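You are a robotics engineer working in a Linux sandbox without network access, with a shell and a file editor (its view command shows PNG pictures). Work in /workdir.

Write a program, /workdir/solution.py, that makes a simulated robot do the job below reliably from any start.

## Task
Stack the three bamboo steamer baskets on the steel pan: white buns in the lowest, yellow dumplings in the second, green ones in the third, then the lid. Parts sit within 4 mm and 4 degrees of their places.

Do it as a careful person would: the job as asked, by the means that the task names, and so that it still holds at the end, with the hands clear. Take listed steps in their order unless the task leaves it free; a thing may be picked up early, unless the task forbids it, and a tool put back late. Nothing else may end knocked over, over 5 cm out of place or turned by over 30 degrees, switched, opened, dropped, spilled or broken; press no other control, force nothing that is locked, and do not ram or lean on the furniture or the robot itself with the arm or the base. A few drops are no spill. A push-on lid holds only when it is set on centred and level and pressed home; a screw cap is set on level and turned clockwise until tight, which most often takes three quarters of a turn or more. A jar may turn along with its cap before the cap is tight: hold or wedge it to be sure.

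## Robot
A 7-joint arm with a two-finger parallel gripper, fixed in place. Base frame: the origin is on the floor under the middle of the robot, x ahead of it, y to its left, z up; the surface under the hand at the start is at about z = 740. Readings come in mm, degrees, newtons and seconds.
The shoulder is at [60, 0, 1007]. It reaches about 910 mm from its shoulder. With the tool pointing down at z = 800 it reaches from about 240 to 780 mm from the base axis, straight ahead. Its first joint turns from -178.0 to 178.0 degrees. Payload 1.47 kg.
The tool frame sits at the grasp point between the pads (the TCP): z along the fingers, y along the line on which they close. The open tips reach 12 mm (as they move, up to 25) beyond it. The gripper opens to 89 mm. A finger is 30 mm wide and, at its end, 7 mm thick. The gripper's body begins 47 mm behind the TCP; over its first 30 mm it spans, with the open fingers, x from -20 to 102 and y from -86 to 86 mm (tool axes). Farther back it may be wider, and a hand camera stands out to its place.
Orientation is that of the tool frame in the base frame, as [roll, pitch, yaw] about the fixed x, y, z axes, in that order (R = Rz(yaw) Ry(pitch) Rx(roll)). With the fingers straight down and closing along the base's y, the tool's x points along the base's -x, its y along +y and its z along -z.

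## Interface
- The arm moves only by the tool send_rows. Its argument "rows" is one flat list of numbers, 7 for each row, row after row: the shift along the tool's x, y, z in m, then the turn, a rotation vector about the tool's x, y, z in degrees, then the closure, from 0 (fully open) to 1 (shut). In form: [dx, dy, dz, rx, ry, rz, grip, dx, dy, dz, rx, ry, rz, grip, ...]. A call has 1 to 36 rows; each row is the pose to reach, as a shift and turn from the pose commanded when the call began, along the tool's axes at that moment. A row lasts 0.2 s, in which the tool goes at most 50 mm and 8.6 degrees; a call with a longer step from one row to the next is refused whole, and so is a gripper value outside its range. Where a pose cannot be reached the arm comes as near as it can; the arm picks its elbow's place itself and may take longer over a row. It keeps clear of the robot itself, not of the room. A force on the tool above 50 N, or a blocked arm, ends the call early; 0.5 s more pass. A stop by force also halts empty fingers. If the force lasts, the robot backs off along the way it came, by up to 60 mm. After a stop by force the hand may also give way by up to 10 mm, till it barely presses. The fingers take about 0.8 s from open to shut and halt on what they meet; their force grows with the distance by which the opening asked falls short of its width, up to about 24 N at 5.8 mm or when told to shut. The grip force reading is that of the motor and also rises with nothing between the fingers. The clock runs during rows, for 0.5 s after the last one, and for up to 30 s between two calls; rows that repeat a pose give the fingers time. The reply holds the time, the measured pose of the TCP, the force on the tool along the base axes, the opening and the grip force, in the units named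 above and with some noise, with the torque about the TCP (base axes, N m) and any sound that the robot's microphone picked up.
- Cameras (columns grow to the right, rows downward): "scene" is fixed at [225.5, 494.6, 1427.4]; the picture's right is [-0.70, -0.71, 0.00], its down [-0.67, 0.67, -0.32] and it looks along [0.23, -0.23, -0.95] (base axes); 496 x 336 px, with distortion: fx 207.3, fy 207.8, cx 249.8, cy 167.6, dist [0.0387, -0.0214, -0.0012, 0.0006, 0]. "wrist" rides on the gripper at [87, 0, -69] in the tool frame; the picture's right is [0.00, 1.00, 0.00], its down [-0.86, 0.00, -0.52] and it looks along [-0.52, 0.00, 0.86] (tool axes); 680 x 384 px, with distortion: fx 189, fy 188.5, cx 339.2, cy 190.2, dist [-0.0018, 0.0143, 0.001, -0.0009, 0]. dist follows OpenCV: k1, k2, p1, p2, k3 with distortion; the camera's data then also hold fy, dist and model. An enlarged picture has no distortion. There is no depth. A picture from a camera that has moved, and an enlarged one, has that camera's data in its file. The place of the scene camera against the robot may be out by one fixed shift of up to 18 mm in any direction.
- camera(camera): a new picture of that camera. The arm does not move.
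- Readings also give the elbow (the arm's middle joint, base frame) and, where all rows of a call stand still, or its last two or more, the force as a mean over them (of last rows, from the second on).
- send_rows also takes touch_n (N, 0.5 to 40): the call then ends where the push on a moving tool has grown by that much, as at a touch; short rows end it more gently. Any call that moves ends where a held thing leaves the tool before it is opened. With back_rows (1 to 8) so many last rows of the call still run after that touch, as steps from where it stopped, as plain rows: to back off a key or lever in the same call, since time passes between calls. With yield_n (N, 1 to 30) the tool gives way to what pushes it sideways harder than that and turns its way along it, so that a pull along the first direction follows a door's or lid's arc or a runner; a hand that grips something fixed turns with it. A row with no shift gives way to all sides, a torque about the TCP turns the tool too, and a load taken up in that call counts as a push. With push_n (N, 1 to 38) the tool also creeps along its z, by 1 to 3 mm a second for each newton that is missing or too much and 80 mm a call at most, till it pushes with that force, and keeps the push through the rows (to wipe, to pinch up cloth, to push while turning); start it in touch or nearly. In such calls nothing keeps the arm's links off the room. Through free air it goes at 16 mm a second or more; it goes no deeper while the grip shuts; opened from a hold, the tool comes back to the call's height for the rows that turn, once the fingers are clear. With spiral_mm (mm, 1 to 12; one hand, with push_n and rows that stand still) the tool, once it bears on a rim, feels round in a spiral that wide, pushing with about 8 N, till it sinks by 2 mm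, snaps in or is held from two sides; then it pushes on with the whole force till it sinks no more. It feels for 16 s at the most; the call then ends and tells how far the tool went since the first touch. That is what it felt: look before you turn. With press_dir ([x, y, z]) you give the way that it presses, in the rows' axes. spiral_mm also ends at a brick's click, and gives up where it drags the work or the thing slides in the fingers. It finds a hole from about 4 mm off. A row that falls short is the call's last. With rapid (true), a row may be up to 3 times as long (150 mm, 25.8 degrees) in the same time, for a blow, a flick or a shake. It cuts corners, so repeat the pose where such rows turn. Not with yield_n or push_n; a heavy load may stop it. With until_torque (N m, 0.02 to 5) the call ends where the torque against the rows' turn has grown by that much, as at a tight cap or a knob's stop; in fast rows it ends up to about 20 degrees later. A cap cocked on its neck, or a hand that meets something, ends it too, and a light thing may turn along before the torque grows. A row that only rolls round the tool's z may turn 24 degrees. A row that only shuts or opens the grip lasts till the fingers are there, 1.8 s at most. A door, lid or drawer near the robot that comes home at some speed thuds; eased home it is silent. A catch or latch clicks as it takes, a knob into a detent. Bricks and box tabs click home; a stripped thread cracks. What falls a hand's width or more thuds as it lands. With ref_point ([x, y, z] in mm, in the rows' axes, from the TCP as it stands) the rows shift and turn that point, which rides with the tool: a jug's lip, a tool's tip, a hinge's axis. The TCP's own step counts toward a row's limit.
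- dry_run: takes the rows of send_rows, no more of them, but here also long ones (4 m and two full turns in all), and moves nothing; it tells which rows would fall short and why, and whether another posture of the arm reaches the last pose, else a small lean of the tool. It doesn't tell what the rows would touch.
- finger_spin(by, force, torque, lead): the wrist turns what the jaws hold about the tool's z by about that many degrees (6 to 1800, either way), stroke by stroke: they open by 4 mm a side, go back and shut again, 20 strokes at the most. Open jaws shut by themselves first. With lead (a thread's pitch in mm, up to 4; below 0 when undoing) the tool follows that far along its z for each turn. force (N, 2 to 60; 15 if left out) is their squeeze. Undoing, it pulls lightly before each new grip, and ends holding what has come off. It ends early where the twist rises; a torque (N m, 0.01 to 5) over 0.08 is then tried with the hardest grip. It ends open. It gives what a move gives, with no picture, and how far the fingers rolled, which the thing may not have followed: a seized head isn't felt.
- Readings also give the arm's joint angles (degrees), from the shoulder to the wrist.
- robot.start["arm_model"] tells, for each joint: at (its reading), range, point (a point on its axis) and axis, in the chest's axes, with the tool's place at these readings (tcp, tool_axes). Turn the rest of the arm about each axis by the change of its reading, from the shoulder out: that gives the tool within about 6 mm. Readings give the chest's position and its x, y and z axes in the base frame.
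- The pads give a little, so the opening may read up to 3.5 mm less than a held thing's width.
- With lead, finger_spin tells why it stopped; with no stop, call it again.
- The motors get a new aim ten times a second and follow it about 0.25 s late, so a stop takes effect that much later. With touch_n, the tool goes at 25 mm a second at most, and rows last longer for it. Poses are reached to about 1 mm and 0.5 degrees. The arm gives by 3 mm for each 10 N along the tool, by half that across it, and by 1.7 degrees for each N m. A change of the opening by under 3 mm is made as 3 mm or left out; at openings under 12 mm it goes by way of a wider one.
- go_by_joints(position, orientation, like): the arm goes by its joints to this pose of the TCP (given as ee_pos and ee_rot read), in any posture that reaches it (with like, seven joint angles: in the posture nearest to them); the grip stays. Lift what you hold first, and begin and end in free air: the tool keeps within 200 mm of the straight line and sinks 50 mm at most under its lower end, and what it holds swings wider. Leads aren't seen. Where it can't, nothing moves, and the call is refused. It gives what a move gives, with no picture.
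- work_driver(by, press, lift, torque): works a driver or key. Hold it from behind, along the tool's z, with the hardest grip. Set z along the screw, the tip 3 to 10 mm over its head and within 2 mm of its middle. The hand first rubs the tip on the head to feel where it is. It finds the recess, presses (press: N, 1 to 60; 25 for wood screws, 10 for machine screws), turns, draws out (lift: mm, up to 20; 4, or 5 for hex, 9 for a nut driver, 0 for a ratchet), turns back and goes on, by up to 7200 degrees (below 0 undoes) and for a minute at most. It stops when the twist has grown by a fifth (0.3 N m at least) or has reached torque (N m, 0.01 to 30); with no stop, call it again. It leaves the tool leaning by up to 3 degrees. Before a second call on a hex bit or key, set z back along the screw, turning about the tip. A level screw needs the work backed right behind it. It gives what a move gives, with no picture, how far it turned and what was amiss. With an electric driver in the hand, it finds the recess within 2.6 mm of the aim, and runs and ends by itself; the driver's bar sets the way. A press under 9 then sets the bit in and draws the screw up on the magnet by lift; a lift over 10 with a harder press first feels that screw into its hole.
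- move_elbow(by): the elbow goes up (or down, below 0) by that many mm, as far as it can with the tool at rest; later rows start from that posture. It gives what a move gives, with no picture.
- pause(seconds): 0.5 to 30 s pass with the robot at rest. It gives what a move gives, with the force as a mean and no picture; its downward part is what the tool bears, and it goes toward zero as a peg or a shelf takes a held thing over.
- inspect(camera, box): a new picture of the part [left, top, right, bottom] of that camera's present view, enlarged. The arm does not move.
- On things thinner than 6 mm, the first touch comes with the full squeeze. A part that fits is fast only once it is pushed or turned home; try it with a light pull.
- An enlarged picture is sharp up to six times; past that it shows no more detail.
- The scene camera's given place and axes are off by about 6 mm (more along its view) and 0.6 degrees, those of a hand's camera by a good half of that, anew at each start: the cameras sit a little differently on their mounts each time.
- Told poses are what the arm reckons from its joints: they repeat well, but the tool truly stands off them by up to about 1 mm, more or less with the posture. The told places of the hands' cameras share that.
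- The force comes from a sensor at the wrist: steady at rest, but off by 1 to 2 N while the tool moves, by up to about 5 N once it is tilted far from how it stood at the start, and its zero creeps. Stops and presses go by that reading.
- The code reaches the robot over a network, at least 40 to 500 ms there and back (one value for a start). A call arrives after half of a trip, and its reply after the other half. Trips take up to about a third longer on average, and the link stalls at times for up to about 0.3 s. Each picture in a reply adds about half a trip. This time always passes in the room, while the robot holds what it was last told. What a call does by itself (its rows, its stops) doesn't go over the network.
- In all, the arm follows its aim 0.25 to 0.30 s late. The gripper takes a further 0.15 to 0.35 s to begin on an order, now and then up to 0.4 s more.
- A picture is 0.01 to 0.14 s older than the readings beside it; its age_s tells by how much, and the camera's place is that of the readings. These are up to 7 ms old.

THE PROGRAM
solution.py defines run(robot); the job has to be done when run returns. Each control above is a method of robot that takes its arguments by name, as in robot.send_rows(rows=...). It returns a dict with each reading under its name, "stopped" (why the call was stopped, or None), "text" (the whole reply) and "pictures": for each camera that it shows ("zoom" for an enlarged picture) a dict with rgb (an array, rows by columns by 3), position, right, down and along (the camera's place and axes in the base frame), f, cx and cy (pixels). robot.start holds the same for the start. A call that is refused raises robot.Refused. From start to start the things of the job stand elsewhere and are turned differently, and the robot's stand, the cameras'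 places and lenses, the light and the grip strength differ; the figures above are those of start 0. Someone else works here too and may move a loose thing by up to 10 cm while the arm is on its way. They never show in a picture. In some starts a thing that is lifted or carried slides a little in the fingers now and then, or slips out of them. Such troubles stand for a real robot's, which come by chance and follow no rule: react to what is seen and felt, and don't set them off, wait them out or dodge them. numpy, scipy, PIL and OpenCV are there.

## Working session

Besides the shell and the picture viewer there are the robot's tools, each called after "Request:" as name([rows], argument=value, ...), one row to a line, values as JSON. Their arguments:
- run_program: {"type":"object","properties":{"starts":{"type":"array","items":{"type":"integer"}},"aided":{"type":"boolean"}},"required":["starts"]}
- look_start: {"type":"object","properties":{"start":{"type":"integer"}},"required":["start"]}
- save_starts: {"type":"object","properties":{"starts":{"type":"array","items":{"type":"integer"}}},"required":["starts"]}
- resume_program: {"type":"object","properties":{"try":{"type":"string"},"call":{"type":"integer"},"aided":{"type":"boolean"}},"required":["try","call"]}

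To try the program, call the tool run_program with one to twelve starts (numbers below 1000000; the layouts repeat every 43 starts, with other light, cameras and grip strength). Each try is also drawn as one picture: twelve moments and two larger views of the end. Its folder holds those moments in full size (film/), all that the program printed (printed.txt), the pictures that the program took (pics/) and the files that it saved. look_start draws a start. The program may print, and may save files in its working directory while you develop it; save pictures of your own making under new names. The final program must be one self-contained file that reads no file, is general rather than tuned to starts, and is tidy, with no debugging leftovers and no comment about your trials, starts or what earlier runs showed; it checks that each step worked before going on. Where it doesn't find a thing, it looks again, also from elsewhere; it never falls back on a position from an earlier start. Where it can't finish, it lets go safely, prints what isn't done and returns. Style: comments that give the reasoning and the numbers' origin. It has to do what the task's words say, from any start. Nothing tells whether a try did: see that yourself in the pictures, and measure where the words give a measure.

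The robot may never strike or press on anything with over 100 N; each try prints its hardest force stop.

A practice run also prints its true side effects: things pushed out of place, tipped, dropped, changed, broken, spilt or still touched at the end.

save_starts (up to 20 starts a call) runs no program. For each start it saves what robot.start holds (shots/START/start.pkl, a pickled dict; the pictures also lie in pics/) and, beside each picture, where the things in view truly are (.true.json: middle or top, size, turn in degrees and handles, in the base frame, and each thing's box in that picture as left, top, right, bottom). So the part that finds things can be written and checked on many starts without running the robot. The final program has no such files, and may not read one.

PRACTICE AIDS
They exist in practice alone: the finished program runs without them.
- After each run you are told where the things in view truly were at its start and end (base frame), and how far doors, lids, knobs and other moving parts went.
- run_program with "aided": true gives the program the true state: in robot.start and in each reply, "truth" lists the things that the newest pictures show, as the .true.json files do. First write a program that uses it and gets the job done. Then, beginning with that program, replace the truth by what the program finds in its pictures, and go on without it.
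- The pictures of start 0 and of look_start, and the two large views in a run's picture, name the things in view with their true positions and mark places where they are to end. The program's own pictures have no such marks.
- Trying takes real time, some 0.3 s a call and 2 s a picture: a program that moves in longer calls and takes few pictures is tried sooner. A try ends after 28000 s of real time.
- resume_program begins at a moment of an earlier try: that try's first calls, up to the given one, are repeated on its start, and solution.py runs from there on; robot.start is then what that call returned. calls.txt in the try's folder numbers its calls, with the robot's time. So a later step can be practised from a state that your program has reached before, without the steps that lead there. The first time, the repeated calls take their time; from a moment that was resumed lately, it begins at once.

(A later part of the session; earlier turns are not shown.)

```bash
cd /workdir && ls dev src && cat dev/mk.sh && cat src/a_base.py src/b_vision.py
```

```text
dev:
M.pkl
common.py
dbg.py
e1.py
e10.py
e11.py
e12.py
e13.py
e14.py
e15.py
e2.py
e3.py
e4.py
e5.py
e6.py
e7.py
e8.py
e9.py
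env.py
lay.py
lay2.py
leaf.png
lib0.py
lib1.py
m0.png
m1.png
m2.png
m3.png
mk.sh
mont.py
mz.py
p1.py
p2.py
p3.py
p4.py
rect.py
rect2.py
show.py
src_v21
src_v22
src_v23
sub.py
surv.py
t1.py
t10.py
t11.py
t12.py
t13.py
t14.py
t15.py
t2.py
t3.py
t4.py
t5.py
t6.py
t7.py
t8.py
t9.py
v1.py
v2.py
v3.py
v4.py
v5.py
z.png
z2.png

src:
a_base.py
b_vision.py
c_arm.py
d_plan.py
e_job.py
#!/bin/sh
cd /workdir; cat src/a_base.py src/b_vision.py src/c_arm.py src/d_plan.py src/e_job.py > solution.py
[ "$1" = final ] || cat dev/dbg.py >> solution.py
python3 -c "import ast;ast.parse(open('solution.py').read())" && wc -l solution.py
"""Build the dim sum steamer: pan, basket, buns, basket, yellow dumplings, basket, green dumplings, lid.

Everything is found with the wrist camera, which is first calibrated on the spot. Each thing is
looked at again right before it is gripped and after it is set down, and is gripped anew if it
does not sit as the leaflet draws it. Lengths are in mm and angles in degrees.

A pose is a 4x4 matrix with z up. A thing's origin is the middle of its foot. The hand's origin
is the TCP, with x towards the wrist camera and y along the line on which the fingers close.
"""
from dataclasses import dataclass

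import cv2
import numpy as np
from scipy.ndimage import gaussian_filter1d
from scipy.optimize import least_squares
from scipy.spatial import ConvexHull
from scipy.spatial.transform import Rotation


class Trouble(Exception):
    """The job cannot be finished."""


    """A step did not work out: look again and repeat it."""


# ---------------------------------------------------------------- geometry

def pose(x=0.0, y=0.0, z=0.0, yaw=0.0, lean=0.0, roll=0.0):
    """Poses from numbers or arrays. A positive lean raises the +x side, a positive roll the +y side."""
    x, y, z, yaw, lean, roll = np.broadcast_arrays(x, y, z, yaw, lean, roll)
    angles = np.stack([yaw, -lean, roll], -1).reshape(-1, 3)
    out = np.zeros(x.shape + (4, 4))
    out[..., :3, :3] = Rotation.from_euler("ZYX", angles, degrees=True).as_matrix().reshape(x.shape + (3, 3))
    out[..., 3] = np.stack([x, y, z, np.ones(x.shape)], -1)
    return out


def numbers(at):
    """x, y, z, yaw, lean and roll of one pose."""
    yaw, pitch, roll = Rotation.from_matrix(at[:3, :3]).as_euler("ZYX", degrees=True)
    return np.array([*at[:3, 3], yaw, -pitch, roll])


def moved(at, points):
    """Points of a pose's own frame in the base frame (for many poses: one set for each)."""
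    return points @ np.swapaxes(at[..., :3, :3], -1, -2) + at[..., None, :3, 3]


def raised(at, by):
    return pose(z=by) @ at


def yaw_of(at):
    return np.degrees(np.arctan2(at[..., 1, 0], at[..., 0, 0]))


def tilt_of(at):
    return np.degrees(np.arccos(np.clip(at[..., 2, 2], -1, 1)))


def apart(a, b):
    """Level distance between two poses."""
    return np.linalg.norm(a[..., :2, 3] - b[..., :2, 3], axis=-1)


def wrap(angle, period=360):
    return (angle + period / 2) % period - period / 2


def unit(angle):
    """Level unit vectors at these headings."""
    a = np.radians(angle)
    return np.stack([np.cos(a), np.sin(a), np.zeros_like(a)], -1)


def every(*choices):
    """All combinations of the choices, as one flat array for each."""
    return [grid.ravel() for grid in np.meshgrid(*choices, indexing="ij")]


# ---------------------------------------------------------------- the things

@dataclass(frozen=True, eq=False)
class Kind:
    name: str
    count: int
    radius: float
    height: float
    solids: tuple        # upright shapes that bound it; see `solid`
    period: float = 0    # the turn after which it looks the same; 0 if it is round
    rings: tuple = ()    # (radius, height) of the circular edges that show from above
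    width: float = 0     # between the pads, not squeezed
    hold: float = 0      # the opening asked for to hold it
    slack: tuple = ()    # how much wider the fingers may open to pass over it, the roomiest first
    tips: float = 0      # the fingertips' height over its foot when it is gripped
    places: tuple = (0,)  # headings of its places on the stack, from the pan's x axis
    spread: float = 0    # their distance from the stack's axis


def solid(radius, top, a=0j, b=0j, hollow=-99):
    """All that is lower than `top` and between `hollow` and `radius` from the line a-b (x + iy)."""
    return a, b, hollow, radius, top


# Sizes are measured on the things. The places are read off the leaflet's drawings: the pan's handles
# lie along its y axis, and so do the baskets' slats. Food dents at 7 N; its holds give about 2 N.
# A green dumpling is widest at its foot and has to be gripped there. A yellow one is gripped high, so
# that the thick part of the fingers passes over its neighbours.
PAN = Kind("pan", 1, 79, 54, (solid(79, 54), solid(13, 42, -12 + 95j, 12 + 95j), solid(13, 42, -12 - 95j, 12 - 95j)),
           180, ((78.4, 54), (64.9, 54), (62.8, 52)))
BASKET = Kind("basket", 3, 69, 57, (solid(69.5, 57, hollow=62),),
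              180, ((69.3, 57), (64.2, 57), (62.6, 55)), width=8, slack=(22,), tips=29)
LID = Kind("lid", 1, 69, 53, (solid(69.5, 30), solid(13, 53)),
           180, ((69.2, 24.5), (64.2, 24.5)), width=26, slack=(20,), tips=33)
BUN = Kind("white bun", 3, 22, 31, (solid(22.3, 18), solid(18, 25), solid(10, 31)),
           width=44, hold=39.5, slack=(10, 5), tips=3.5, places=(-90, 30, 150), spread=32)
YELLOW = Kind("yellow dumpling", 4, 16.5, 32, (solid(16.5, 27), solid(8, 32)), 0, ((13, 27), (3.4, 31.3)),
              width=33, hold=30, slack=(10, 5), tips=11, places=(-67.5, 22.5, 112.5, 202.5), spread=32)
GREEN = Kind("green dumpling", 3, 26, 28, (solid(14, 14, -5, 5), solid(9, 14, -17, 17), solid(6, 28, -15, 15)), 360,
             width=28, hold=24.5, slack=(10, 4), tips=2.3, places=(-90, 30, 150), spread=33.5)
CORNERS = (98 + 143j, -98 + 143j, -98 - 143j, 98 - 143j)
TRAY = Kind("tray", 1, 176, 12, tuple(solid(2, 12, CORNERS[i - 1], CORNERS[i]) for i in range(4)), 180)
FOODS = (BUN, YELLOW, GREEN)

COUNTER = 740            # the counter's height, as the job gives it
NEST = 8                 # a basket's or the lid's foot sinks this far into what is under it
STACK_HEIGHT = 246       # from the counter to the top of the lid's knob
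BASKET_FLOOR = 11        # top of the slats over the foot
WALL_MIDDLE = 65.3       # radius at which flat pads meet a basket's wall
DOT_HEIGHT = 31.3        # middle of the red dot on a yellow dumpling
TRAY_HALF = (100, 145)   # half the tray's width and length
TRAY_FLOOR = 4


@dataclass(eq=False)
class Thing:
    kind: Kind
    at: np.ndarray

    def solids(self):
        rows = np.array(self.kind.solids, complex)
        rows[:, :2] = rows[:, :2] * np.exp(1j * np.radians(yaw_of(self.at))) + complex(*self.at[:2, 3])
        rows[:, 4] += self.at[2, 3] + self.kind.radius * np.sin(np.radians(tilt_of(self.at)))
        return rows


def envelope(kind):
    """Points of a round cage that holds a thing: its lower edge first, then its upper edge."""
    ring = unit(np.arange(0, 360, 15)) * kind.radius
    return np.vstack([ring, ring + (0, 0, kind.rings[0][1] if kind is LID else kind.height)])


def distances(points, solids):
    """For each point and each solid: how far beside it and how far over it the point is (below 0 within)."""
    a, b = solids[:, 0], solids[:, 1]
    hollow, radius, top = solids[:, 2:].real.T
    offset = (points[..., 0] + 1j * points[..., 1])[..., None] - a
    share = np.clip((offset * np.conj(b - a)).real / (np.abs(b - a) ** 2 + 1e-9), 0, 1)
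    distance = np.abs(offset - share * (b - a))
    return np.maximum(distance - radius, hollow - distance), points[..., 2, None] - top


def bun_body():
    """Points on a bun: a dome, widest 9 mm over its flat foot."""
    around, rise = every(np.arange(0, 360, 10), np.radians(np.arange(-30, 90, 10)))
    radius = 22.3 * np.cos(rise) ** np.where(rise > 0, 0.85, 1)
    return unit(around) * radius[:, None] + np.outer(9 + np.where(rise > 0, 19, 18) * np.sin(rise), (0, 0, 1))


def green_body():
    """Points on a green dumpling: long along x, bulging towards -y, with a crest on top."""
    along = np.sin(np.linspace(-np.pi / 2, np.pi / 2, 25))
    full = np.maximum(1 - along ** 2, 0)
    x, middle, half, crest = 25.2 * along, 3.5 - 3.9 * full, 14 * full ** 0.46, 23.7 * full ** 0.41
    layers = [(side * wide, z) for side in (-1, 1) for wide, z in ((0.85, 0), (1, 5.1), (0.94, 5.1 + 0.24 * crest))]
    return np.vstack([np.c_[x, middle + wide * half, z + 0 * x] for wide, z in layers + [(0, 5.1 + crest)]])


BODIES = {BUN: bun_body(), GREEN: green_body()}


# ---------------------------------------------------------------- the hand's shape

OPEN = 88.8                          # widest opening; the opening falls linearly with the closure
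TOOL = np.diag([1.0, -1, -1, 1])     # turns the hand's frame into the robot's tool frame, and back


def tip_length(gap):
    """How far the fingertips reach under the TCP; they swing on links (measured by touch)."""
    return np.interp(gap, (0, 13, 27, 34, 44, 58, 71, 89), (24.5, 25, 24.8, 24.6, 23.8, 21.6, 18.4, 12.3))


def finger_boxes(gap):
    """Both fingers as boxes (low corner, high corner); they thicken in steps from the tip up."""
    tip, steps = -tip_length(gap), ((7, 0, 17), (10.5, 17, 40), (15.5, 40, 55), (28, 55, 70), (42, 70, 85))
    return [((-15, side * gap / 2, tip + low), (15, side * (gap / 2 + thick), tip + high))
            for side in (-1, 1) for thick, low, high in steps]


# The gripper's body, the camera, the box opposite the camera and the wrist.
BODY_BOXES = [((-25, -55, 47), (25, 55, 70)), ((25, -22, 47), (105, 22, 70)),
              ((-70, -22, 65), (-25, 22, 70)), ((-50, -55, 100), (50, 55, 160))]


def undersides(boxes, step):
    """Points on the boxes' lower faces, which is where the hand would meet things that stand on the counter."""
    def spaced(a, b):
        return np.linspace(a, b, int(np.ceil(abs(b - a) / step)) + 1)
    return np.vstack([np.column_stack(every(spaced(low[0], high[0]), spaced(low[1], high[1]), [low[2]]))
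                      for low, high in boxes])


def hand_points(gap):
    """Points of the slim ends of the fingers, and points of the bulk above them."""
    boxes = finger_boxes(gap)
    slim = [box for box in boxes if box[0][2] + tip_length(gap) < 50]
    return undersides(slim, 7.5), undersides([box for box in boxes if box not in slim] + BODY_BOXES, 22)


# ---------------------------------------------------------------- pictures

def log_colours(rgb):
    """Brightness, red over green and green over blue, as logarithms: the last two ignore light and shade."""
    level = np.log(cv2.GaussianBlur(rgb.astype(np.float32), (0, 0), 0.7) + 6)
    return np.dstack([level.mean(2), level[..., 0] - level[..., 1], level[..., 1] - level[..., 2]])


def colour_cast(picture):
    """The camera's cast. Counter and walls are grey and fill most of a wide picture."""
    colours = log_colours(picture["rgb"])
    rows, columns = colours.shape[:2]
    cast = np.median(colours[:rows * 3 // 5, columns // 7:-columns // 7], axis=(0, 1))
    return cast * np.float32([0, 1, 1])


# Measured (red over green, green over blue): bamboo (0.2, 0.37), tray (-0.14, -0.24), bun (0.02, 0.05),
# green dumpling (-0.2, 0.5), a yellow dumpling's pink top (0.2, 0.07) and its red dot (0.76, 0.65).
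GREENNESS = np.float32([0, -2, 1])    # about 0.9 on a green dumpling, and 0 on both bamboo and the tray


def is_bamboo(c):
    return (c[..., 1] > 0.04) & (c[..., 1] < 0.45) & (c[..., 2] > 0.2) & (c[..., 2] < 0.7)


def is_blue(c):
    return c[..., 1] + c[..., 2] < -0.19


def is_grey(c):
    return (np.abs(c[..., 1]) < 0.12) & (c[..., 2] > -0.1) & (c[..., 2] < 0.2)


def is_green(c):
    return (c @ GREENNESS > 0.3) & (c[..., 1] < 0.13) & (c[..., 2] > 0.1)


def is_pink(c):
    return (c[..., 1] > 0.08) & (c[..., 1] > c[..., 2] - 0.03)


def is_dot(c):
    return (c[..., 1] > 0.48) & (c[..., 2] > 0.25)


def camera_pose(picture):
    at = np.eye(4)
    at[:3] = np.column_stack([picture[key] for key in ("right", "down", "along", "position")])
    return at


def pixels(picture, camera, points):
    """Where points show in a picture taken from this camera pose, and their depth."""
    local = (points - camera[:3, 3]) @ camera[:3, :3]
    depth = np.maximum(local[..., 2], 1.0)
    # The lens model only holds within the picture, whose corners lie about 2.1 focal lengths out.
    x, y = np.clip(local[..., 0] / depth, -2.2, 2.2), np.clip(local[..., 1] / depth, -2.2, 2.2)
    k1, k2, p1, p2, k3 = picture.get("dist", (0,) * 5)
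    r2 = x * x + y * y
    gain = 1 + r2 * (k1 + r2 * (k2 + r2 * k3))
    x, y = x * gain + 2 * p1 * x * y + p2 * (r2 + 2 * x * x), y * gain + 2 * p2 * x * y + p1 * (r2 + 2 * y * y)
    return np.stack([picture["cx"] + picture["f"] * x, picture["cy"] + picture.get("fy", picture["f"]) * y], -1), depth


class View:
    """A picture with its camera; `mount` is the camera's true pose within the pose that the robot tells."""

    def __init__(self, picture, cast, mount=np.eye(4)):
        self.picture = picture
        self.camera = camera_pose(picture) @ mount
        self.colours = log_colours(picture["rgb"]) - cast
        self.clear = np.ones(self.colours.shape[:2], np.float32)

    def project(self, points):
        return pixels(self.picture, self.camera, points)[0]

    def grain(self, points):
        """The size of a pixel at these points."""
        return pixels(self.picture, self.camera, points)[1] / self.picture["f"]

    def hide(self, points):
        """Disregard the part of the picture that a convex body of these points covers."""
        cv2.fillConvexPoly(self.clear, cv2.convexHull(self.project(points).astype(np.int32)), 0.0)

    def sample(self, points):
        """Colours at a 2D array of points, and whether each point is in clear view."""
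        where = self.project(points).astype(np.float32)
        return (cv2.remap(self.colours, where, None, cv2.INTER_LINEAR, borderMode=cv2.BORDER_REPLICATE),
                cv2.remap(self.clear, where, None, cv2.INTER_LINEAR) > 0.99)


class Plan:
    """A view redrawn as if seen straight from above, true to scale at the height of `centre`."""

    def __init__(self, view, centre, half, step):
        self.step = step
        offsets = np.arange(-half, half + step / 2, step)
        self.x, self.y = np.meshgrid(offsets, offsets)
        self.points = np.dstack([self.x, self.y, 0 * self.x]) + centre
        self.colours, self.seen = view.sample(self.points)

    def slopes(self, blur):
        """Gradients of the three colour channels as complex numbers, whose angle is a heading."""
        smooth = cv2.GaussianBlur(self.colours, (0, 0), blur / self.step)
        dy, dx = np.gradient(smooth, self.step, axis=(0, 1))
        return dx + 1j * dy

    def blobs(self, mask, least, most):
        """The points of each connected patch whose area lies in this range."""
        count, labels, stats, _ = cv2.connectedComponentsWithStats((mask & self.seen).astype(np.uint8))
        return [self.points[labels == i] for i in range(1, count)
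                if least <= stats[i, cv2.CC_STAT_AREA] * self.step ** 2 <= most]

    def circles(self, radii, least):
        """Centres round which the edges run along circles of these radii, the best first."""
        slopes = self.slopes(max(self.step, 1.0))
        # Squaring makes dark-to-light and light-to-dark alike; 0.012 per mm is the slope of mere grain.
        field = (slopes ** 2).sum(2) / ((np.abs(slopes) ** 2).sum(2) + 0.012 ** 2) * self.seen
        n = int(max(radii) / self.step) + 3
        offset = self.step * (np.arange(-n, n + 1) + 1j * np.arange(-n, n + 1)[:, None])
        band = sum(np.exp(-((np.abs(offset) - r) / (1.5 * self.step)) ** 2) for r in radii)
        band /= band.sum()
        kernel = band * np.exp(2j * np.angle(offset))

        def summed(image, weights):
            return cv2.filter2D(image.astype(np.float32), -1, weights, borderType=cv2.BORDER_CONSTANT)
        share = summed(self.seen, band)
        score = (summed(field.real, kernel.real) + summed(field.imag, kernel.imag)) / np.maximum(share, 0.5)
        peaks = (score >= cv2.dilate(score, np.ones((n, n), np.uint8))) & (score > least)
        return self.points[peaks][np.argsort(-score[peaks])]


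# ---------------------------------------------------------------- finding things

def outline(view, kind, at):
    """A thing's edges in its own frame: points (station, edge, xyz) and an outward direction per station."""
    if kind.rings:
        normals = unit(np.arange(0, 360, 3.0))
        return np.stack([normals * r + (0, 0, z) for r, z in kind.rings], 1), normals
    body = BODIES[kind]
    corners = body[ConvexHull(view.project(moved(at, body))).vertices]
    corners = np.vstack([corners, corners[:1]])
    length = np.r_[0, np.cumsum(np.linalg.norm(np.diff(corners, axis=0), axis=1))]
    points = np.column_stack([np.interp(np.linspace(0, length[-1], 72, endpoint=False), length, c) for c in corners.T])
    eye = (np.linalg.inv(at) @ view.camera)[:3, 3]
    normals = np.cross(np.roll(points, -1, 0) - np.roll(points, 1, 0), points - eye)
    normals *= np.sign(((points - body.mean(0)) * normals).sum(1))[:, None] / np.linalg.norm(normals, axis=1)[:, None]
    return points[:, None], normals


def edge_offsets(view, kind, points, normals, reach):
    """For each station: how far along its normal the edges fit best, how strong they are, and if it is in view."""
    grain = float(np.median(view.grain(points)))
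    step = max(0.15, 0.4 * grain)
    shifts = np.arange(-reach - 2 * grain - 1, reach + 2 * grain + 1, step)
    lines = points[:, :, None] + normals[:, None, None] * shifts[:, None]
    colours, seen = view.sample(lines.reshape(-1, len(shifts), 3))
    slope = gaussian_filter1d(colours, max(0.3, 0.8 * grain) / step, axis=1, order=1, mode="nearest") / step
    # The square root lets several faint edges in the right spacing outweigh a single strong one.
    slope = np.maximum(-slope @ GREENNESS, 0) if kind is GREEN and SIGNED else np.linalg.norm(slope * (1, 1.5, 1.5), axis=2)
    strength = np.sqrt(slope).reshape(lines.shape[:3]).mean(1)
    best = np.argmax(strength * (np.abs(shifts) <= reach) * (1 - 0.2 * (shifts / reach) ** 2), axis=1)
    return shifts[best], strength[np.arange(len(best)), best], seen.reshape(lines.shape[:3]).all((1, 2))


# Which of a pose's six numbers a fit may change.
LEVEL, TURNED, RAISED, SLID, SWUNG = (0, 1), (0, 1, 3), (0, 1, 2), (0, 2), (0, 2, 4)


def fit(view, kind, at, free=LEVEL, reaches=(7, 4, 2.5), frame=None):
    """Move a pose until the thing's edges lie on the picture's; along the axes of `frame`, or else level ones."""
    frame = pose(*at[:3, 3]) if frame is None else frame
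    within, change = np.linalg.inv(frame) @ at, np.zeros(6)
    for reach in reaches:
        own, normals = outline(view, kind, at)
        points, normals = moved(at, own), normals @ at[:3, :3].T
        offsets, _, seen = edge_offsets(view, kind, points, normals, reach)
        if seen.mean() < 0.2:
            break
        own, points, normals, offsets = own[seen, 0], points[seen, 0], normals[seen], offsets[seen]
        found = view.project(points + normals * offsets[:, None])
        # Misses are taken across the edge in the picture, and scaled to mm at the thing.
        along = view.project(points + np.cross(normals, at[:3, 2]) * bool(kind.rings)) - view.project(points)
        out = view.project(points + normals) - view.project(points)
        out -= along * ((out * along).sum(1) / ((along ** 2).sum(1) + 1e-9))[:, None]
        out *= (view.grain(points) / np.linalg.norm(out, axis=1))[:, None]

        def misses(x):
            # The last unknown grows the outline: blur makes a bright thing look a little larger.
            change[list(free)] = x[:-1]
            shown = view.project(moved(frame @ pose(*change) @ within, own))
            return np.r_[((shown - found) * out).sum(1) + x[-1], 0.01 * x[:-1], x[-1] * (1 if free is LEVEL else 10)]
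        misses(least_squares(misses, np.r_[change[list(free)], 0], loss="cauchy", f_scale=reach / 6, x_scale=1.0,
                             xtol=1e-3, ftol=1e-4).x)
        at = frame @ pose(*change) @ within
    return at


def agreement(view, kind, at):
    """The share of a thing's outline along which the clearest edge for some way round lies on it."""
    own, normals = outline(view, kind, at)
    close = 0.8 + 0.6 * view.grain(at[:3, 3])
    offsets, _, seen = edge_offsets(view, kind, moved(at, own), normals @ at[:3, :3].T, 4 * close)
    if seen.mean() < 0.2:
        return 0.0
    return np.mean(np.abs(offsets[seen] - np.clip(np.median(offsets[seen]), -close / 2, close / 2)) < close)


def share_of(view, test, at, radii, height):
    """The share of points on these circles round a pose whose colour passes a test."""
    colours, seen = view.sample(moved(at, np.stack([unit(np.arange(0, 360, 10)) * r + (0, 0, height) for r in radii])))
    return test(colours)[seen].mean() if seen.any() else 0.0


def looks_like(view, kind, at):
    """Whether the colours within a fitted outline are those of this kind of thing."""
    if kind is PAN:
        return min(share_of(view, is_grey, at, radii, PAN.height) for radii in ((68, 72, 76), (15, 30, 45, 60))) > 0.7
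    if kind is BUN:
        return share_of(view, is_grey, at, (4, 9, 14), 20) > 0.8
    if kind is YELLOW:
        return share_of(view, is_pink, at, (6, 8), 29) > 0.6
    if kind is GREEN:
        return share_of(view, is_green, at, (3, 7), 14) > 0.8
    rim = kind.rings[0][1]
    if share_of(view, is_bamboo, at, (66,), rim) < 0.7:
        return False
    # The lid is as bright as its rim all over; a basket's shaded inside is far darker (by about 0.6).
    colours, seen = view.sample(moved(at, np.stack([unit(np.arange(0, 360, 5)) * r + (0, 0, rim) for r in (66.5, 25, 35, 45, 50)])))
    if not seen[1:].any():
        return False
    hollow = np.median(colours[0, seen[0], 0]) - np.percentile(colours[1:, :, 0][seen[1:]], 30) > 0.25
    return hollow == (kind is BASKET)


def refind(view, kind, at, least=0.55):
    """The exact pose of a thing that stands within a few mm of this one, or None."""
    at = fit(view, kind, at, TURNED if kind is GREEN else LEVEL)
    return at if agreement(view, kind, at) > least and looks_like(view, kind, at) else None


def find(view, kind, centre, half):
    """Poses of all things of a kind that stand at the height of `centre` and within `half` of it."""
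    height = {BUN: 11, GREEN: 8, YELLOW: DOT_HEIGHT}.get(kind) or kind.rings[0][1]
    step = max(0.5 if kind is YELLOW else 1.0, (half + kind.radius) / 350)
    plan = Plan(view, np.add(centre, (0, 0, height)), half + kind.radius, step)
    if kind is YELLOW:
        guesses = [pose(*blob.mean(0)) for blob in plan.blobs(is_dot(plan.colours), 10, 110)]
    elif kind is GREEN:
        guesses = [pose(*blob.mean(0), long_axis(blob)) for blob in plan.blobs(is_green(plan.colours), 600, 2600)]
    else:
        radii = [BUN.radius + 0.7] if kind is BUN else [r for r, _ in kind.rings[:2]]
        guesses = [pose(*point) for point in plan.circles(radii, 0.3)[:12]]
    found = []
    for guess in guesses:
        guess = raised(guess, -height)
        if kind is GREEN:
            guess = right_way_round(view, guess)
        at = refind(view, kind, guess, 0.72)
        if at is not None and all(apart(at, other) > kind.radius / 2 for other in found):
            found.append(at)
    return found


def long_axis(points):
    spread = points[:, :2] - points[:, :2].mean(0)
    return np.degrees(np.angle(((spread[:, 0] + 1j * spread[:, 1]) ** 2).sum())) / 2


def right_way_round(view, at):
    """Of a green dumpling's two possible headings, the one whose bulge is on the side where the picture has it."""
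    def miss(trial):
        own, normals = outline(view, GREEN, trial)
        offsets, _, seen = edge_offsets(view, GREEN, moved(trial, own), normals @ trial[:3, :3].T, 2.5)
        return np.minimum(np.abs(offsets - np.median(offsets)), 1.5)[seen].sum() / max(seen.sum(), 1)
    return min((fit(view, GREEN, at @ pose(yaw=turn), TURNED) for turn in (0, 180)), key=miss)


def edge_heading(view, at, height, radii, blur, fold):
    """The heading across the edges in a ring round a pose; they repeat `fold` times in a full turn."""
    plan = Plan(view, moved(at, np.array([[0, 0, height]]))[0], radii[1] + 3 * blur, 0.5)
    slope = plan.slopes(blur)[..., 0]
    radius = np.hypot(plan.x, plan.y)
    use = plan.seen & (radius >= radii[0]) & (radius < radii[1])
    return np.degrees(np.angle((np.abs(slope) ** 2 * np.exp(1j * fold * np.angle(slope)))[use].sum())) / fold


def handle_outline(view, kind, at):
    """The pan's two wire handles, laid out as `outline` does: both sides of each straight piece."""
    pieces = [((-14, 104.5), (14, 104.5)), ((20.5, 85), (18.5, 99)), ((-20.5, 85), (-18.5, 99))]
    points, normals = [], []
    for side in (-1, 1):
        for a, b in side * np.array(pieces):
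            normal = np.array([b[1] - a[1], a[0] - b[0], 0]) / np.linalg.norm(b - a)
            for p in np.linspace(a, b, 10):
                points.append([np.r_[p, 39] + normal * edge for edge in (-2.3, 2.3)])
                normals.append(normal)
    return np.array(points), np.array(normals)


def with_heading(view, kind, at):
    """The pose turned to the pan's handles, a basket's slats or the lid's weave, as seen from above."""
    if kind is BASKET:
        yaw = edge_heading(view, at, BASKET_FLOOR, (0, 46), 0.7, 2)
    elif kind is LID:
        # The weave's squares give the axes; its broad stripes, which run at 45 degrees, tell x from y.
        squares, stripes = edge_heading(view, at, 27, (20, 54), 0.5, 4), edge_heading(view, at, 27, (20, 50), 4, 2) + 45
        yaw = stripes + wrap(squares - stripes, 90)
    else:
        own, normals = handle_outline(view, kind, at)

        def strength_at(yaw):
            trial = pose(*at[:3, 3], yaw)
            _, strength, seen = edge_offsets(view, kind, moved(trial, own), normals @ trial[:3, :3].T, 0.8)
            return (strength * seen).sum()
        yaw = max(np.arange(0, 180, 1.5), key=strength_at)
        yaw = max(yaw + np.arange(-1.5, 1.6, 0.25), key=strength_at)
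    q = numbers(at)
    return pose(*q[:3], yaw) if tilt_of(at) < 0.1 else at @ pose(yaw=yaw - q[3])


def find_tray(view, centre, half):
    """The tray's pose from its blue patch, or None unless its whole outline is in view."""
    plan = Plan(view, np.add(centre, (0, 0, TRAY.height - 2)), half, max(1.0, half / 400))
    blue = cv2.morphologyEx(is_blue(plan.colours).astype(np.uint8), cv2.MORPH_OPEN, np.ones((3, 3), np.uint8))
    for blob in plan.blobs(blue > 0, 25e3, 75e3):
        middle, size, yaw = cv2.minAreaRect(blob[:, :2].astype(np.float32))
        if np.abs(np.sort(size) - 2 * np.array(TRAY_HALF)).max() < 14:
            return pose(*middle, centre[2], yaw + 90 * (size[0] > size[1]))
    return None
```

```bash
cd /workdir && cat src/c_arm.py src/d_plan.py
```

```text
# ---------------------------------------------------------------- the arm

class Arm:
    """Moves the hand and keeps track of where it is. A path is an array with the `numbers` of its poses."""

    # The hand's own frame puts the wrist joint 247 mm over the TCP and 76 mm to the side of it,
    # and upper arm and forearm stretch to 648.8 mm (from the arm's model).
    WRIST_UP, WRIST_SIDE, STRETCH_LIMITS = 247, 76, (190, 640)
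    TWIST_LIMIT = 155    # the last joint turns by 175 either way; a lean takes up some of that

    def __init__(self, robot):
        start = robot.start
        self.robot, self.asked_gap = robot, OPEN
        self.sag = 0.0    # how much lower the hand stands than the robot tells
        self.shoulder = start["chest position"] + np.dot(start["arm_model"]["point"][0], start["chest axes"])
        self.note(start)

    def note(self, reply, aim=None):
        """Rows count from the pose last commanded. It is known only from the aim and the reading: take their mean."""
        self.reply, self.gap = reply, reply["finger_gap"]
        told = pose(*reply["ee_pos"], reply["ee_rot"][2], -reply["ee_rot"][1], reply["ee_rot"][0])
        self.at = self.measured = raised(told @ TOOL, -self.sag)
        if aim is not None and not reply["stopped"] and self.distance_to(aim) < 3:
            self.at = aim @ pose(*numbers(np.linalg.inv(aim) @ self.measured) / 2)

    def distance_to(self, at):
        return np.linalg.norm((self.measured - at)[:3, 3])

    def heading(self, at):
        offset = at[..., :3, 3] - self.shoulder
        return np.degrees(np.arctan2(offset[..., 1], offset[..., 0]))

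    def twist(self, hands):
        """How far the last joint is from its middle, where the camera is on the side away from the robot."""
        return wrap(yaw_of(hands) - self.heading(hands))

    def stretch(self, hands):
        """The distance from the shoulder to the wrist joint."""
        up = hands[..., :3, 2]
        offset = hands[..., :3, 3] + self.WRIST_UP * up - self.shoulder
        along = (offset * up).sum(-1)
        return np.hypot(along, np.linalg.norm(offset - along[..., None] * up, axis=-1) - self.WRIST_SIDE)

    def out_of_reach(self, hands):
        stretch = self.stretch(hands)
        return np.abs(stretch - np.clip(stretch, *self.STRETCH_LIMITS))

    def line(self, goal, pivot=(0, 0, 0)):
        """The path to a pose on which the hand's point `pivot` goes straight and the last joint stays in its range."""
        ends, joint = np.array([numbers(self.at), numbers(goal)]), self.reply["joint angles"][6]
        ends[:, 3] = (self.heading(self.at) - joint + wrap(self.twist(self.at) + joint),
                      self.heading(goal) + self.twist(goal))
        path = np.linspace(*ends, 41)
        swing = pose(0, 0, 0, *path[:, 3:].T)[:, :3, :3] @ pivot
        path[:, :3] += np.linspace(swing[0], swing[-1], len(path)) - swing
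        return path

    def send(self, poses, **options):
        """One row for each pose. Tells why the call was stopped, if it was."""
        steps = np.linalg.inv(self.at @ TOOL) @ poses @ TOOL
        turns = Rotation.from_matrix(steps[:, :3, :3]).as_rotvec(degrees=True)
        rows = np.column_stack([steps[:, :3, 3] / 1000, turns, np.full(len(poses), 1 - self.asked_gap / OPEN)])
        self.note(self.robot.send_rows(rows=rows.ravel().tolist(), **options), poses[-1])
        return self.reply["stopped"]

    def follow(self, legs, pace):
        """Go along these paths at up to `pace` mm and 7 degrees a row, easing in and out of each."""
        calls = [[]]
        for path in legs:
            steps = np.diff(path, axis=0)
            rows = np.r_[0, np.cumsum(np.maximum(np.linalg.norm(steps[:, :3], axis=1) / pace,
                                                 np.linalg.norm(steps[:, 3:], axis=1) / 7))]
            if rows[-1] < 0.005:
                continue
            # A call's turn has to stay under half a circle, so long paths go in pieces.
            marks = np.linspace(0, rows[-1], int(rows[-1] / 20) + 2)
            for low, high in zip(marks, marks[1:]):
                speeds = np.convolve(np.ones(int(high - low) + 1), np.ones(3))
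                at = low + (high - low) * np.r_[np.cumsum(speeds) / speeds.sum(), 1]
                if len(calls[-1]) + len(at) > 36 or (low > 0 and calls[-1]):
                    calls.append([])
                calls[-1] += list(pose(*(np.interp(at, rows, column) for column in path.T)))
        for poses in filter(None, calls):
            if self.send(np.array(poses)):
                raise Again(self.reply["stopped"])

    def feel_down(self, goal, beyond=0):
        """Creep down to a pose close by, or so far beyond it, until a touch. Tells how far above it the hand stayed."""
        unloaded = self.reply["force"][2]
        for _ in range(3):
            path = self.line(raised(goal, -beyond))
            # A stop takes effect a row late, and the arm presses with 3 N more for each mm: hence the short rows.
            count = min(int((self.distance_to(goal) + beyond) / 2.2) + 1, 35)
            shares = np.r_[1:count + 1, count] / count
            self.send(pose(*(path[0] + shares[:, None] * (path[-1] - path[0])).T), touch_n=2.7)
            short = self.measured[2, 3] - goal[2, 3]
            # The force reads up to 2 N off while the tool moves, so an early stop with no load is tried again.
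            if short < 2.5 or self.reply["force"][2] > unloaded + 1.2:
                break
        return short

    def rise(self, by):
        self.follow([self.line(raised(self.at, by))], 15)

    def grip(self, gap):
        self.asked_gap = gap
        self.send(np.array([self.at] * 2))

    def settle(self):
        """On soft food the fingers can hunt, even after seeming at rest. Wait for a quiet second and a half."""
        for _ in range(5):
            stopped = self.send(np.array([self.at] * 5))
            if not stopped and abs(self.gap - self.asked_gap) < 1.5 and self.reply["grasp_force"] < 4.5:
                return


class Eyes:
    """The wrist camera."""

    def __init__(self, robot, arm):
        self.robot, self.arm, self.lens = robot, arm, robot.start["pictures"]["wrist"]
        self.on_hand = np.linalg.inv(arm.measured) @ camera_pose(self.lens)
        self.cast, self.mount = None, np.eye(4)

    def view(self, point=None, half=0):
        """A picture of all that is in view, or an enlarged one of what lies within `half` of a point."""
        if point is None:
            picture = self.robot.camera(camera="wrist")["pictures"]["wrist"]
        else:
            ring = point + half * unit(np.arange(0, 360, 15))
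            where = pixels(self.lens, self.arm.measured @ self.on_hand, ring)[0]
            size = np.array(self.lens["rgb"].shape[1::-1])
            low = np.clip(where.min(0), 0, size - 40)
            box = np.r_[low, np.clip(where.max(0), low + 40, size)]
            picture = self.robot.inspect(camera="wrist", box=[int(edge) for edge in box])["pictures"]["zoom"]
        picture = {**picture, "position": np.subtract(picture["position"], (0, 0, self.arm.sag))}
        if self.cast is None:
            self.cast = colour_cast(picture)
        view = View(picture, self.cast, self.mount)
        for low, high in finger_boxes(self.arm.gap) + BODY_BOXES[:1]:
            view.hide(moved(self.arm.measured, np.column_stack(every(*zip(low, high)))))
        return view

    def calibrate(self, sightings, dots):
        """Find how the camera sits on the hand from pictures of the same dots, taken with the hand turned.

        `sightings` holds a picture, the dots' numbers and their pixels for each pose. Tells the typical miss.
        """
        def misses(x):
            mount, shifts = pose(*x[:6]), x[7:7 + 2 * len(dots)].reshape(-1, 2)
            points = dots + np.column_stack([shifts, np.full(len(dots), x[6])])
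            out = []
            for picture, which, seen in sightings:
                expected, depth = pixels(picture, camera_pose(picture) @ mount, points[which])
                out.append((expected - seen) * depth[:, None] / picture["f"])
            # Each miss is scaled by its likely size: 0.4 mm for a dot, 3 mm and 0.25 degrees for the mount.
            return np.r_[np.vstack(out).ravel() / 0.4, x[:3] / 3, x[3:6] / 0.25, x[6] / 0.5]
        solved = least_squares(misses, np.zeros(7 + 2 * len(dots)), loss="soft_l1", f_scale=2)
        self.mount = pose(*solved.x[:6])
        return 0.4 * np.percentile(np.abs(solved.fun[:-7]), 70)


# ---------------------------------------------------------------- planning

def grips(kind):
    """Ways to hold a thing: the hand's poses in the thing's frame, and a cost for each."""
    up = pose(z=tip_length(kind.hold))
    if kind is BASKET:
        # Anywhere on the wall, with the camera to either side. A lean turns about the middle of the pads.
        around, side, lean = every(np.arange(0, 360, 10), (-90, 90), (-10, 0, 10, 20, 30))
        x, y, _ = WALL_MIDDLE * unit(around).T
        half = (kind.height - kind.tips) / 2
        return pose(x, y, kind.tips + half, around + side, lean) @ raised(up, -half), (lean / 12) ** 2
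    if kind is LID:
        yaw, lean, roll, shift = every(np.arange(0, 360, 15), (0, 7, 14, 21), [0], [0])
    elif kind is GREEN:
        yaw, lean, roll, shift = every((0, 180), (-6, 0, 6), (-8, 0, 8), (-3, 0, 3))
    else:
        yaw, lean, roll, shift = every([0], (-5, 0, 5, 10, 15, 20, 25), [0], (-3, 0, 3))
    # A tilt lowers one corner of the fingertips, so the hand stays higher by that much.
    z = kind.tips + 14 * np.abs(np.sin(np.radians(lean))) + 16 * np.abs(np.sin(np.radians(roll)))
    cost = (lean / (4 if kind is GREEN else 12)) ** 2 + (roll / 3) ** 2 + (shift / 4) ** 2
    return pose(yaw=yaw) @ pose(shift, 0, z, 0, lean, roll) @ up, cost


def settings(kind, places):
    """Poses in which a thing may be let go at these places (in the frame of its seat), and a cost for each."""
    if kind not in FOODS:
        # One that cannot be turned right in this grip is set on as it comes, and turned in a second grip.
        yaw = np.arange(0, 360, 30)
        return pose(yaw=yaw), 30.0 * (yaw % kind.period != 0)
    # Food may be let go a little tilted, which gains reach or keeps the fingers off the wall. It settles flat.
    if kind is GREEN:
        place, yaw, lean, roll = every(places, [90], (-6, 0, 6), (0, -4, -7, -10))
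    else:
        place, yaw, lean, roll = every(places, np.arange(0, 360, 15), (-10, -5, 0, 5), [0])
    x, y, _ = kind.spread * unit(place).T
    z = 0.8 + 0.7 * kind.radius * np.abs(np.sin(np.radians(lean))) + 14 * np.abs(np.sin(np.radians(roll)))
    return pose(x, y, z, place + yaw, lean, roll), (lean / 5) ** 2 + (roll / 7) ** 2


class Room:
    """What is known to stand on the counter, and the ways that this leaves open for the hand."""

    def __init__(self, arm):
        self.arm = arm
        self.loose = []     # things that stand by themselves
        self.stack = []     # the pan and the parts that sit well on it, from the bottom up
        self.on_top = []    # what rests on the stack and belongs to the step in hand
        # Walls and the leaflet are not mapped. The hand keeps within the outline of the robot's own place,
        # its own at the start and all things seen, and so stays off them.
        self.free = np.vstack([arm.shoulder + 200 * unit(np.arange(0, 360, 30)), moved(arm.measured, hand_points(OPEN)[1])])
        self.widen(self.free)

    def widen(self, points):
        hull = ConvexHull(np.vstack([self.free, points])[:, :2])
        self.free, self.borders = np.vstack([self.free, points])[hull.vertices], hull.equations

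    def outside(self, points):
        return np.maximum((points[..., :2] @ self.borders[:, :2].T + self.borders[:, 2]).max(-1), 0)

    def of(self, kind):
        return [thing for thing in self.loose if thing.kind is kind]

    def add(self, thing):
        """Whatever was on the map in its place is this same thing, or has gone."""
        def group(kind):
            return kind in FOODS, kind is TRAY
        within = 20 if thing.kind in FOODS else np.inf if thing.kind is TRAY else 100
        self.loose = [other for other in self.loose
                      if group(other.kind) != group(thing.kind) or apart(other.at, thing.at) > within] + [thing]
        corners = np.array([(c.real, c.imag, 0) for c in CORNERS])
        self.widen(moved(thing.at, corners if thing.kind is TRAY else envelope(thing.kind)))

    def on_tray(self, at):
        return any((np.abs((np.linalg.inv(tray.at) @ at)[:2, 3]) < TRAY_HALF).all() for tray in self.of(TRAY))

    def solids(self, points, without=None, margin=30):
        """The solids that come near these points."""
        rows = np.vstack([np.array([solid(0, 0)], complex)] +
                         [thing.solids() for thing in self.loose + self.stack + self.on_top if thing is not without])
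        points = points.reshape(-1, 3)
        near = (np.maximum(*distances(points[::len(points) // 1500 + 1], rows)) < margin).any(0)
        near[0] = True
        return rows[near]

    def clearance(self, points, without):
        solids = self.solids(points, without)
        return np.concatenate([np.maximum(*distances(part, solids)).min((1, 2))
                               for part in np.array_split(points, len(points) // 200 + 1)])

    def awkwardness(self, hands, gap, via=(), without=None):
        """A cost for each hand pose, endless where the arm cannot take it or the poses `via` that lead to it."""
        cost = 0.5 * (self.arm.twist(hands) / 150) ** 2
        for at in (hands, *via):
            cost += 0.5 * (np.maximum(self.arm.stretch(at) - 600, 0) / 40) ** 2
            cost[(self.arm.out_of_reach(at) > 0) | (np.abs(self.arm.twist(at)) > Arm.TWIST_LIMIT)] = np.inf
        possible = np.isfinite(cost)
        if possible.any():
            slim, bulk = (moved(hands[possible], points) for points in hand_points(gap))
            # The fingers should have 6 mm of room and need 1; the bulk of the hand should have 14.
            room = self.clearance(slim, without)
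            cost[possible] += ((np.maximum(6 - room, 0) / 2) ** 2 + 25 * np.maximum(1 - room, 0)
                               + (np.maximum(14 - self.clearance(bulk, without), 0) / 5) ** 2
                               + (self.outside(bulk).max(1) / 15) ** 2)
        return cost

    def route(self, goal, cargo):
        """Three legs to a pose: straight up, across over everything, straight down.

        `cargo` holds the points of what is carried, in the hand's frame.
        """
        arm = self.arm
        slim, bulk = hand_points(max(arm.gap, arm.asked_gap))
        points = np.vstack([slim[::3], bulk, cargo])
        line = arm.line(goal, cargo.mean(0) if len(cargo) else np.zeros(3))
        inward = -unit(arm.heading(pose(*line.T))) * np.sin(np.linspace(0, np.pi, len(line)))[:, None] ** 0.7
        options = []
        for bow in (0, 40, 80, 160, -60):
            path = line.copy()
            path[:, :3] += bow * inward
            swept = moved(pose(*path.T), points)
            beside, over = distances(swept, self.solids(swept * (1, 1, 0)))
            # 12 mm over all that is within 20, and over anything loose that may have been moved into the way.
            lift = np.maximum(np.where(beside < 20, 12 - over, 0).max((1, 2)), COUNTER + 69 - swept[..., 2].min(1))
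            gone = np.r_[0, np.cumsum(np.linalg.norm(np.diff(swept[..., :2], axis=0), axis=2).max(1))]
            # Heights change no steeper than 1 to 1, so the cargo stays low as long as it can.
            path[:, 2] = (path[:, 2] + np.maximum(lift, 0) - np.abs(gone - gone[:, None])).max(1)
            outside = self.outside(swept).max(1)
            options.append((arm.out_of_reach(pose(*path.T)).max() + outside.max() - outside[[0, -1]].max()
                            + abs(bow) / 20, path))
        path = min(options, key=lambda option: option[0])[1]
        return np.array([line[0], path[0]]), path, np.array([path[-1], line[-1]])
```

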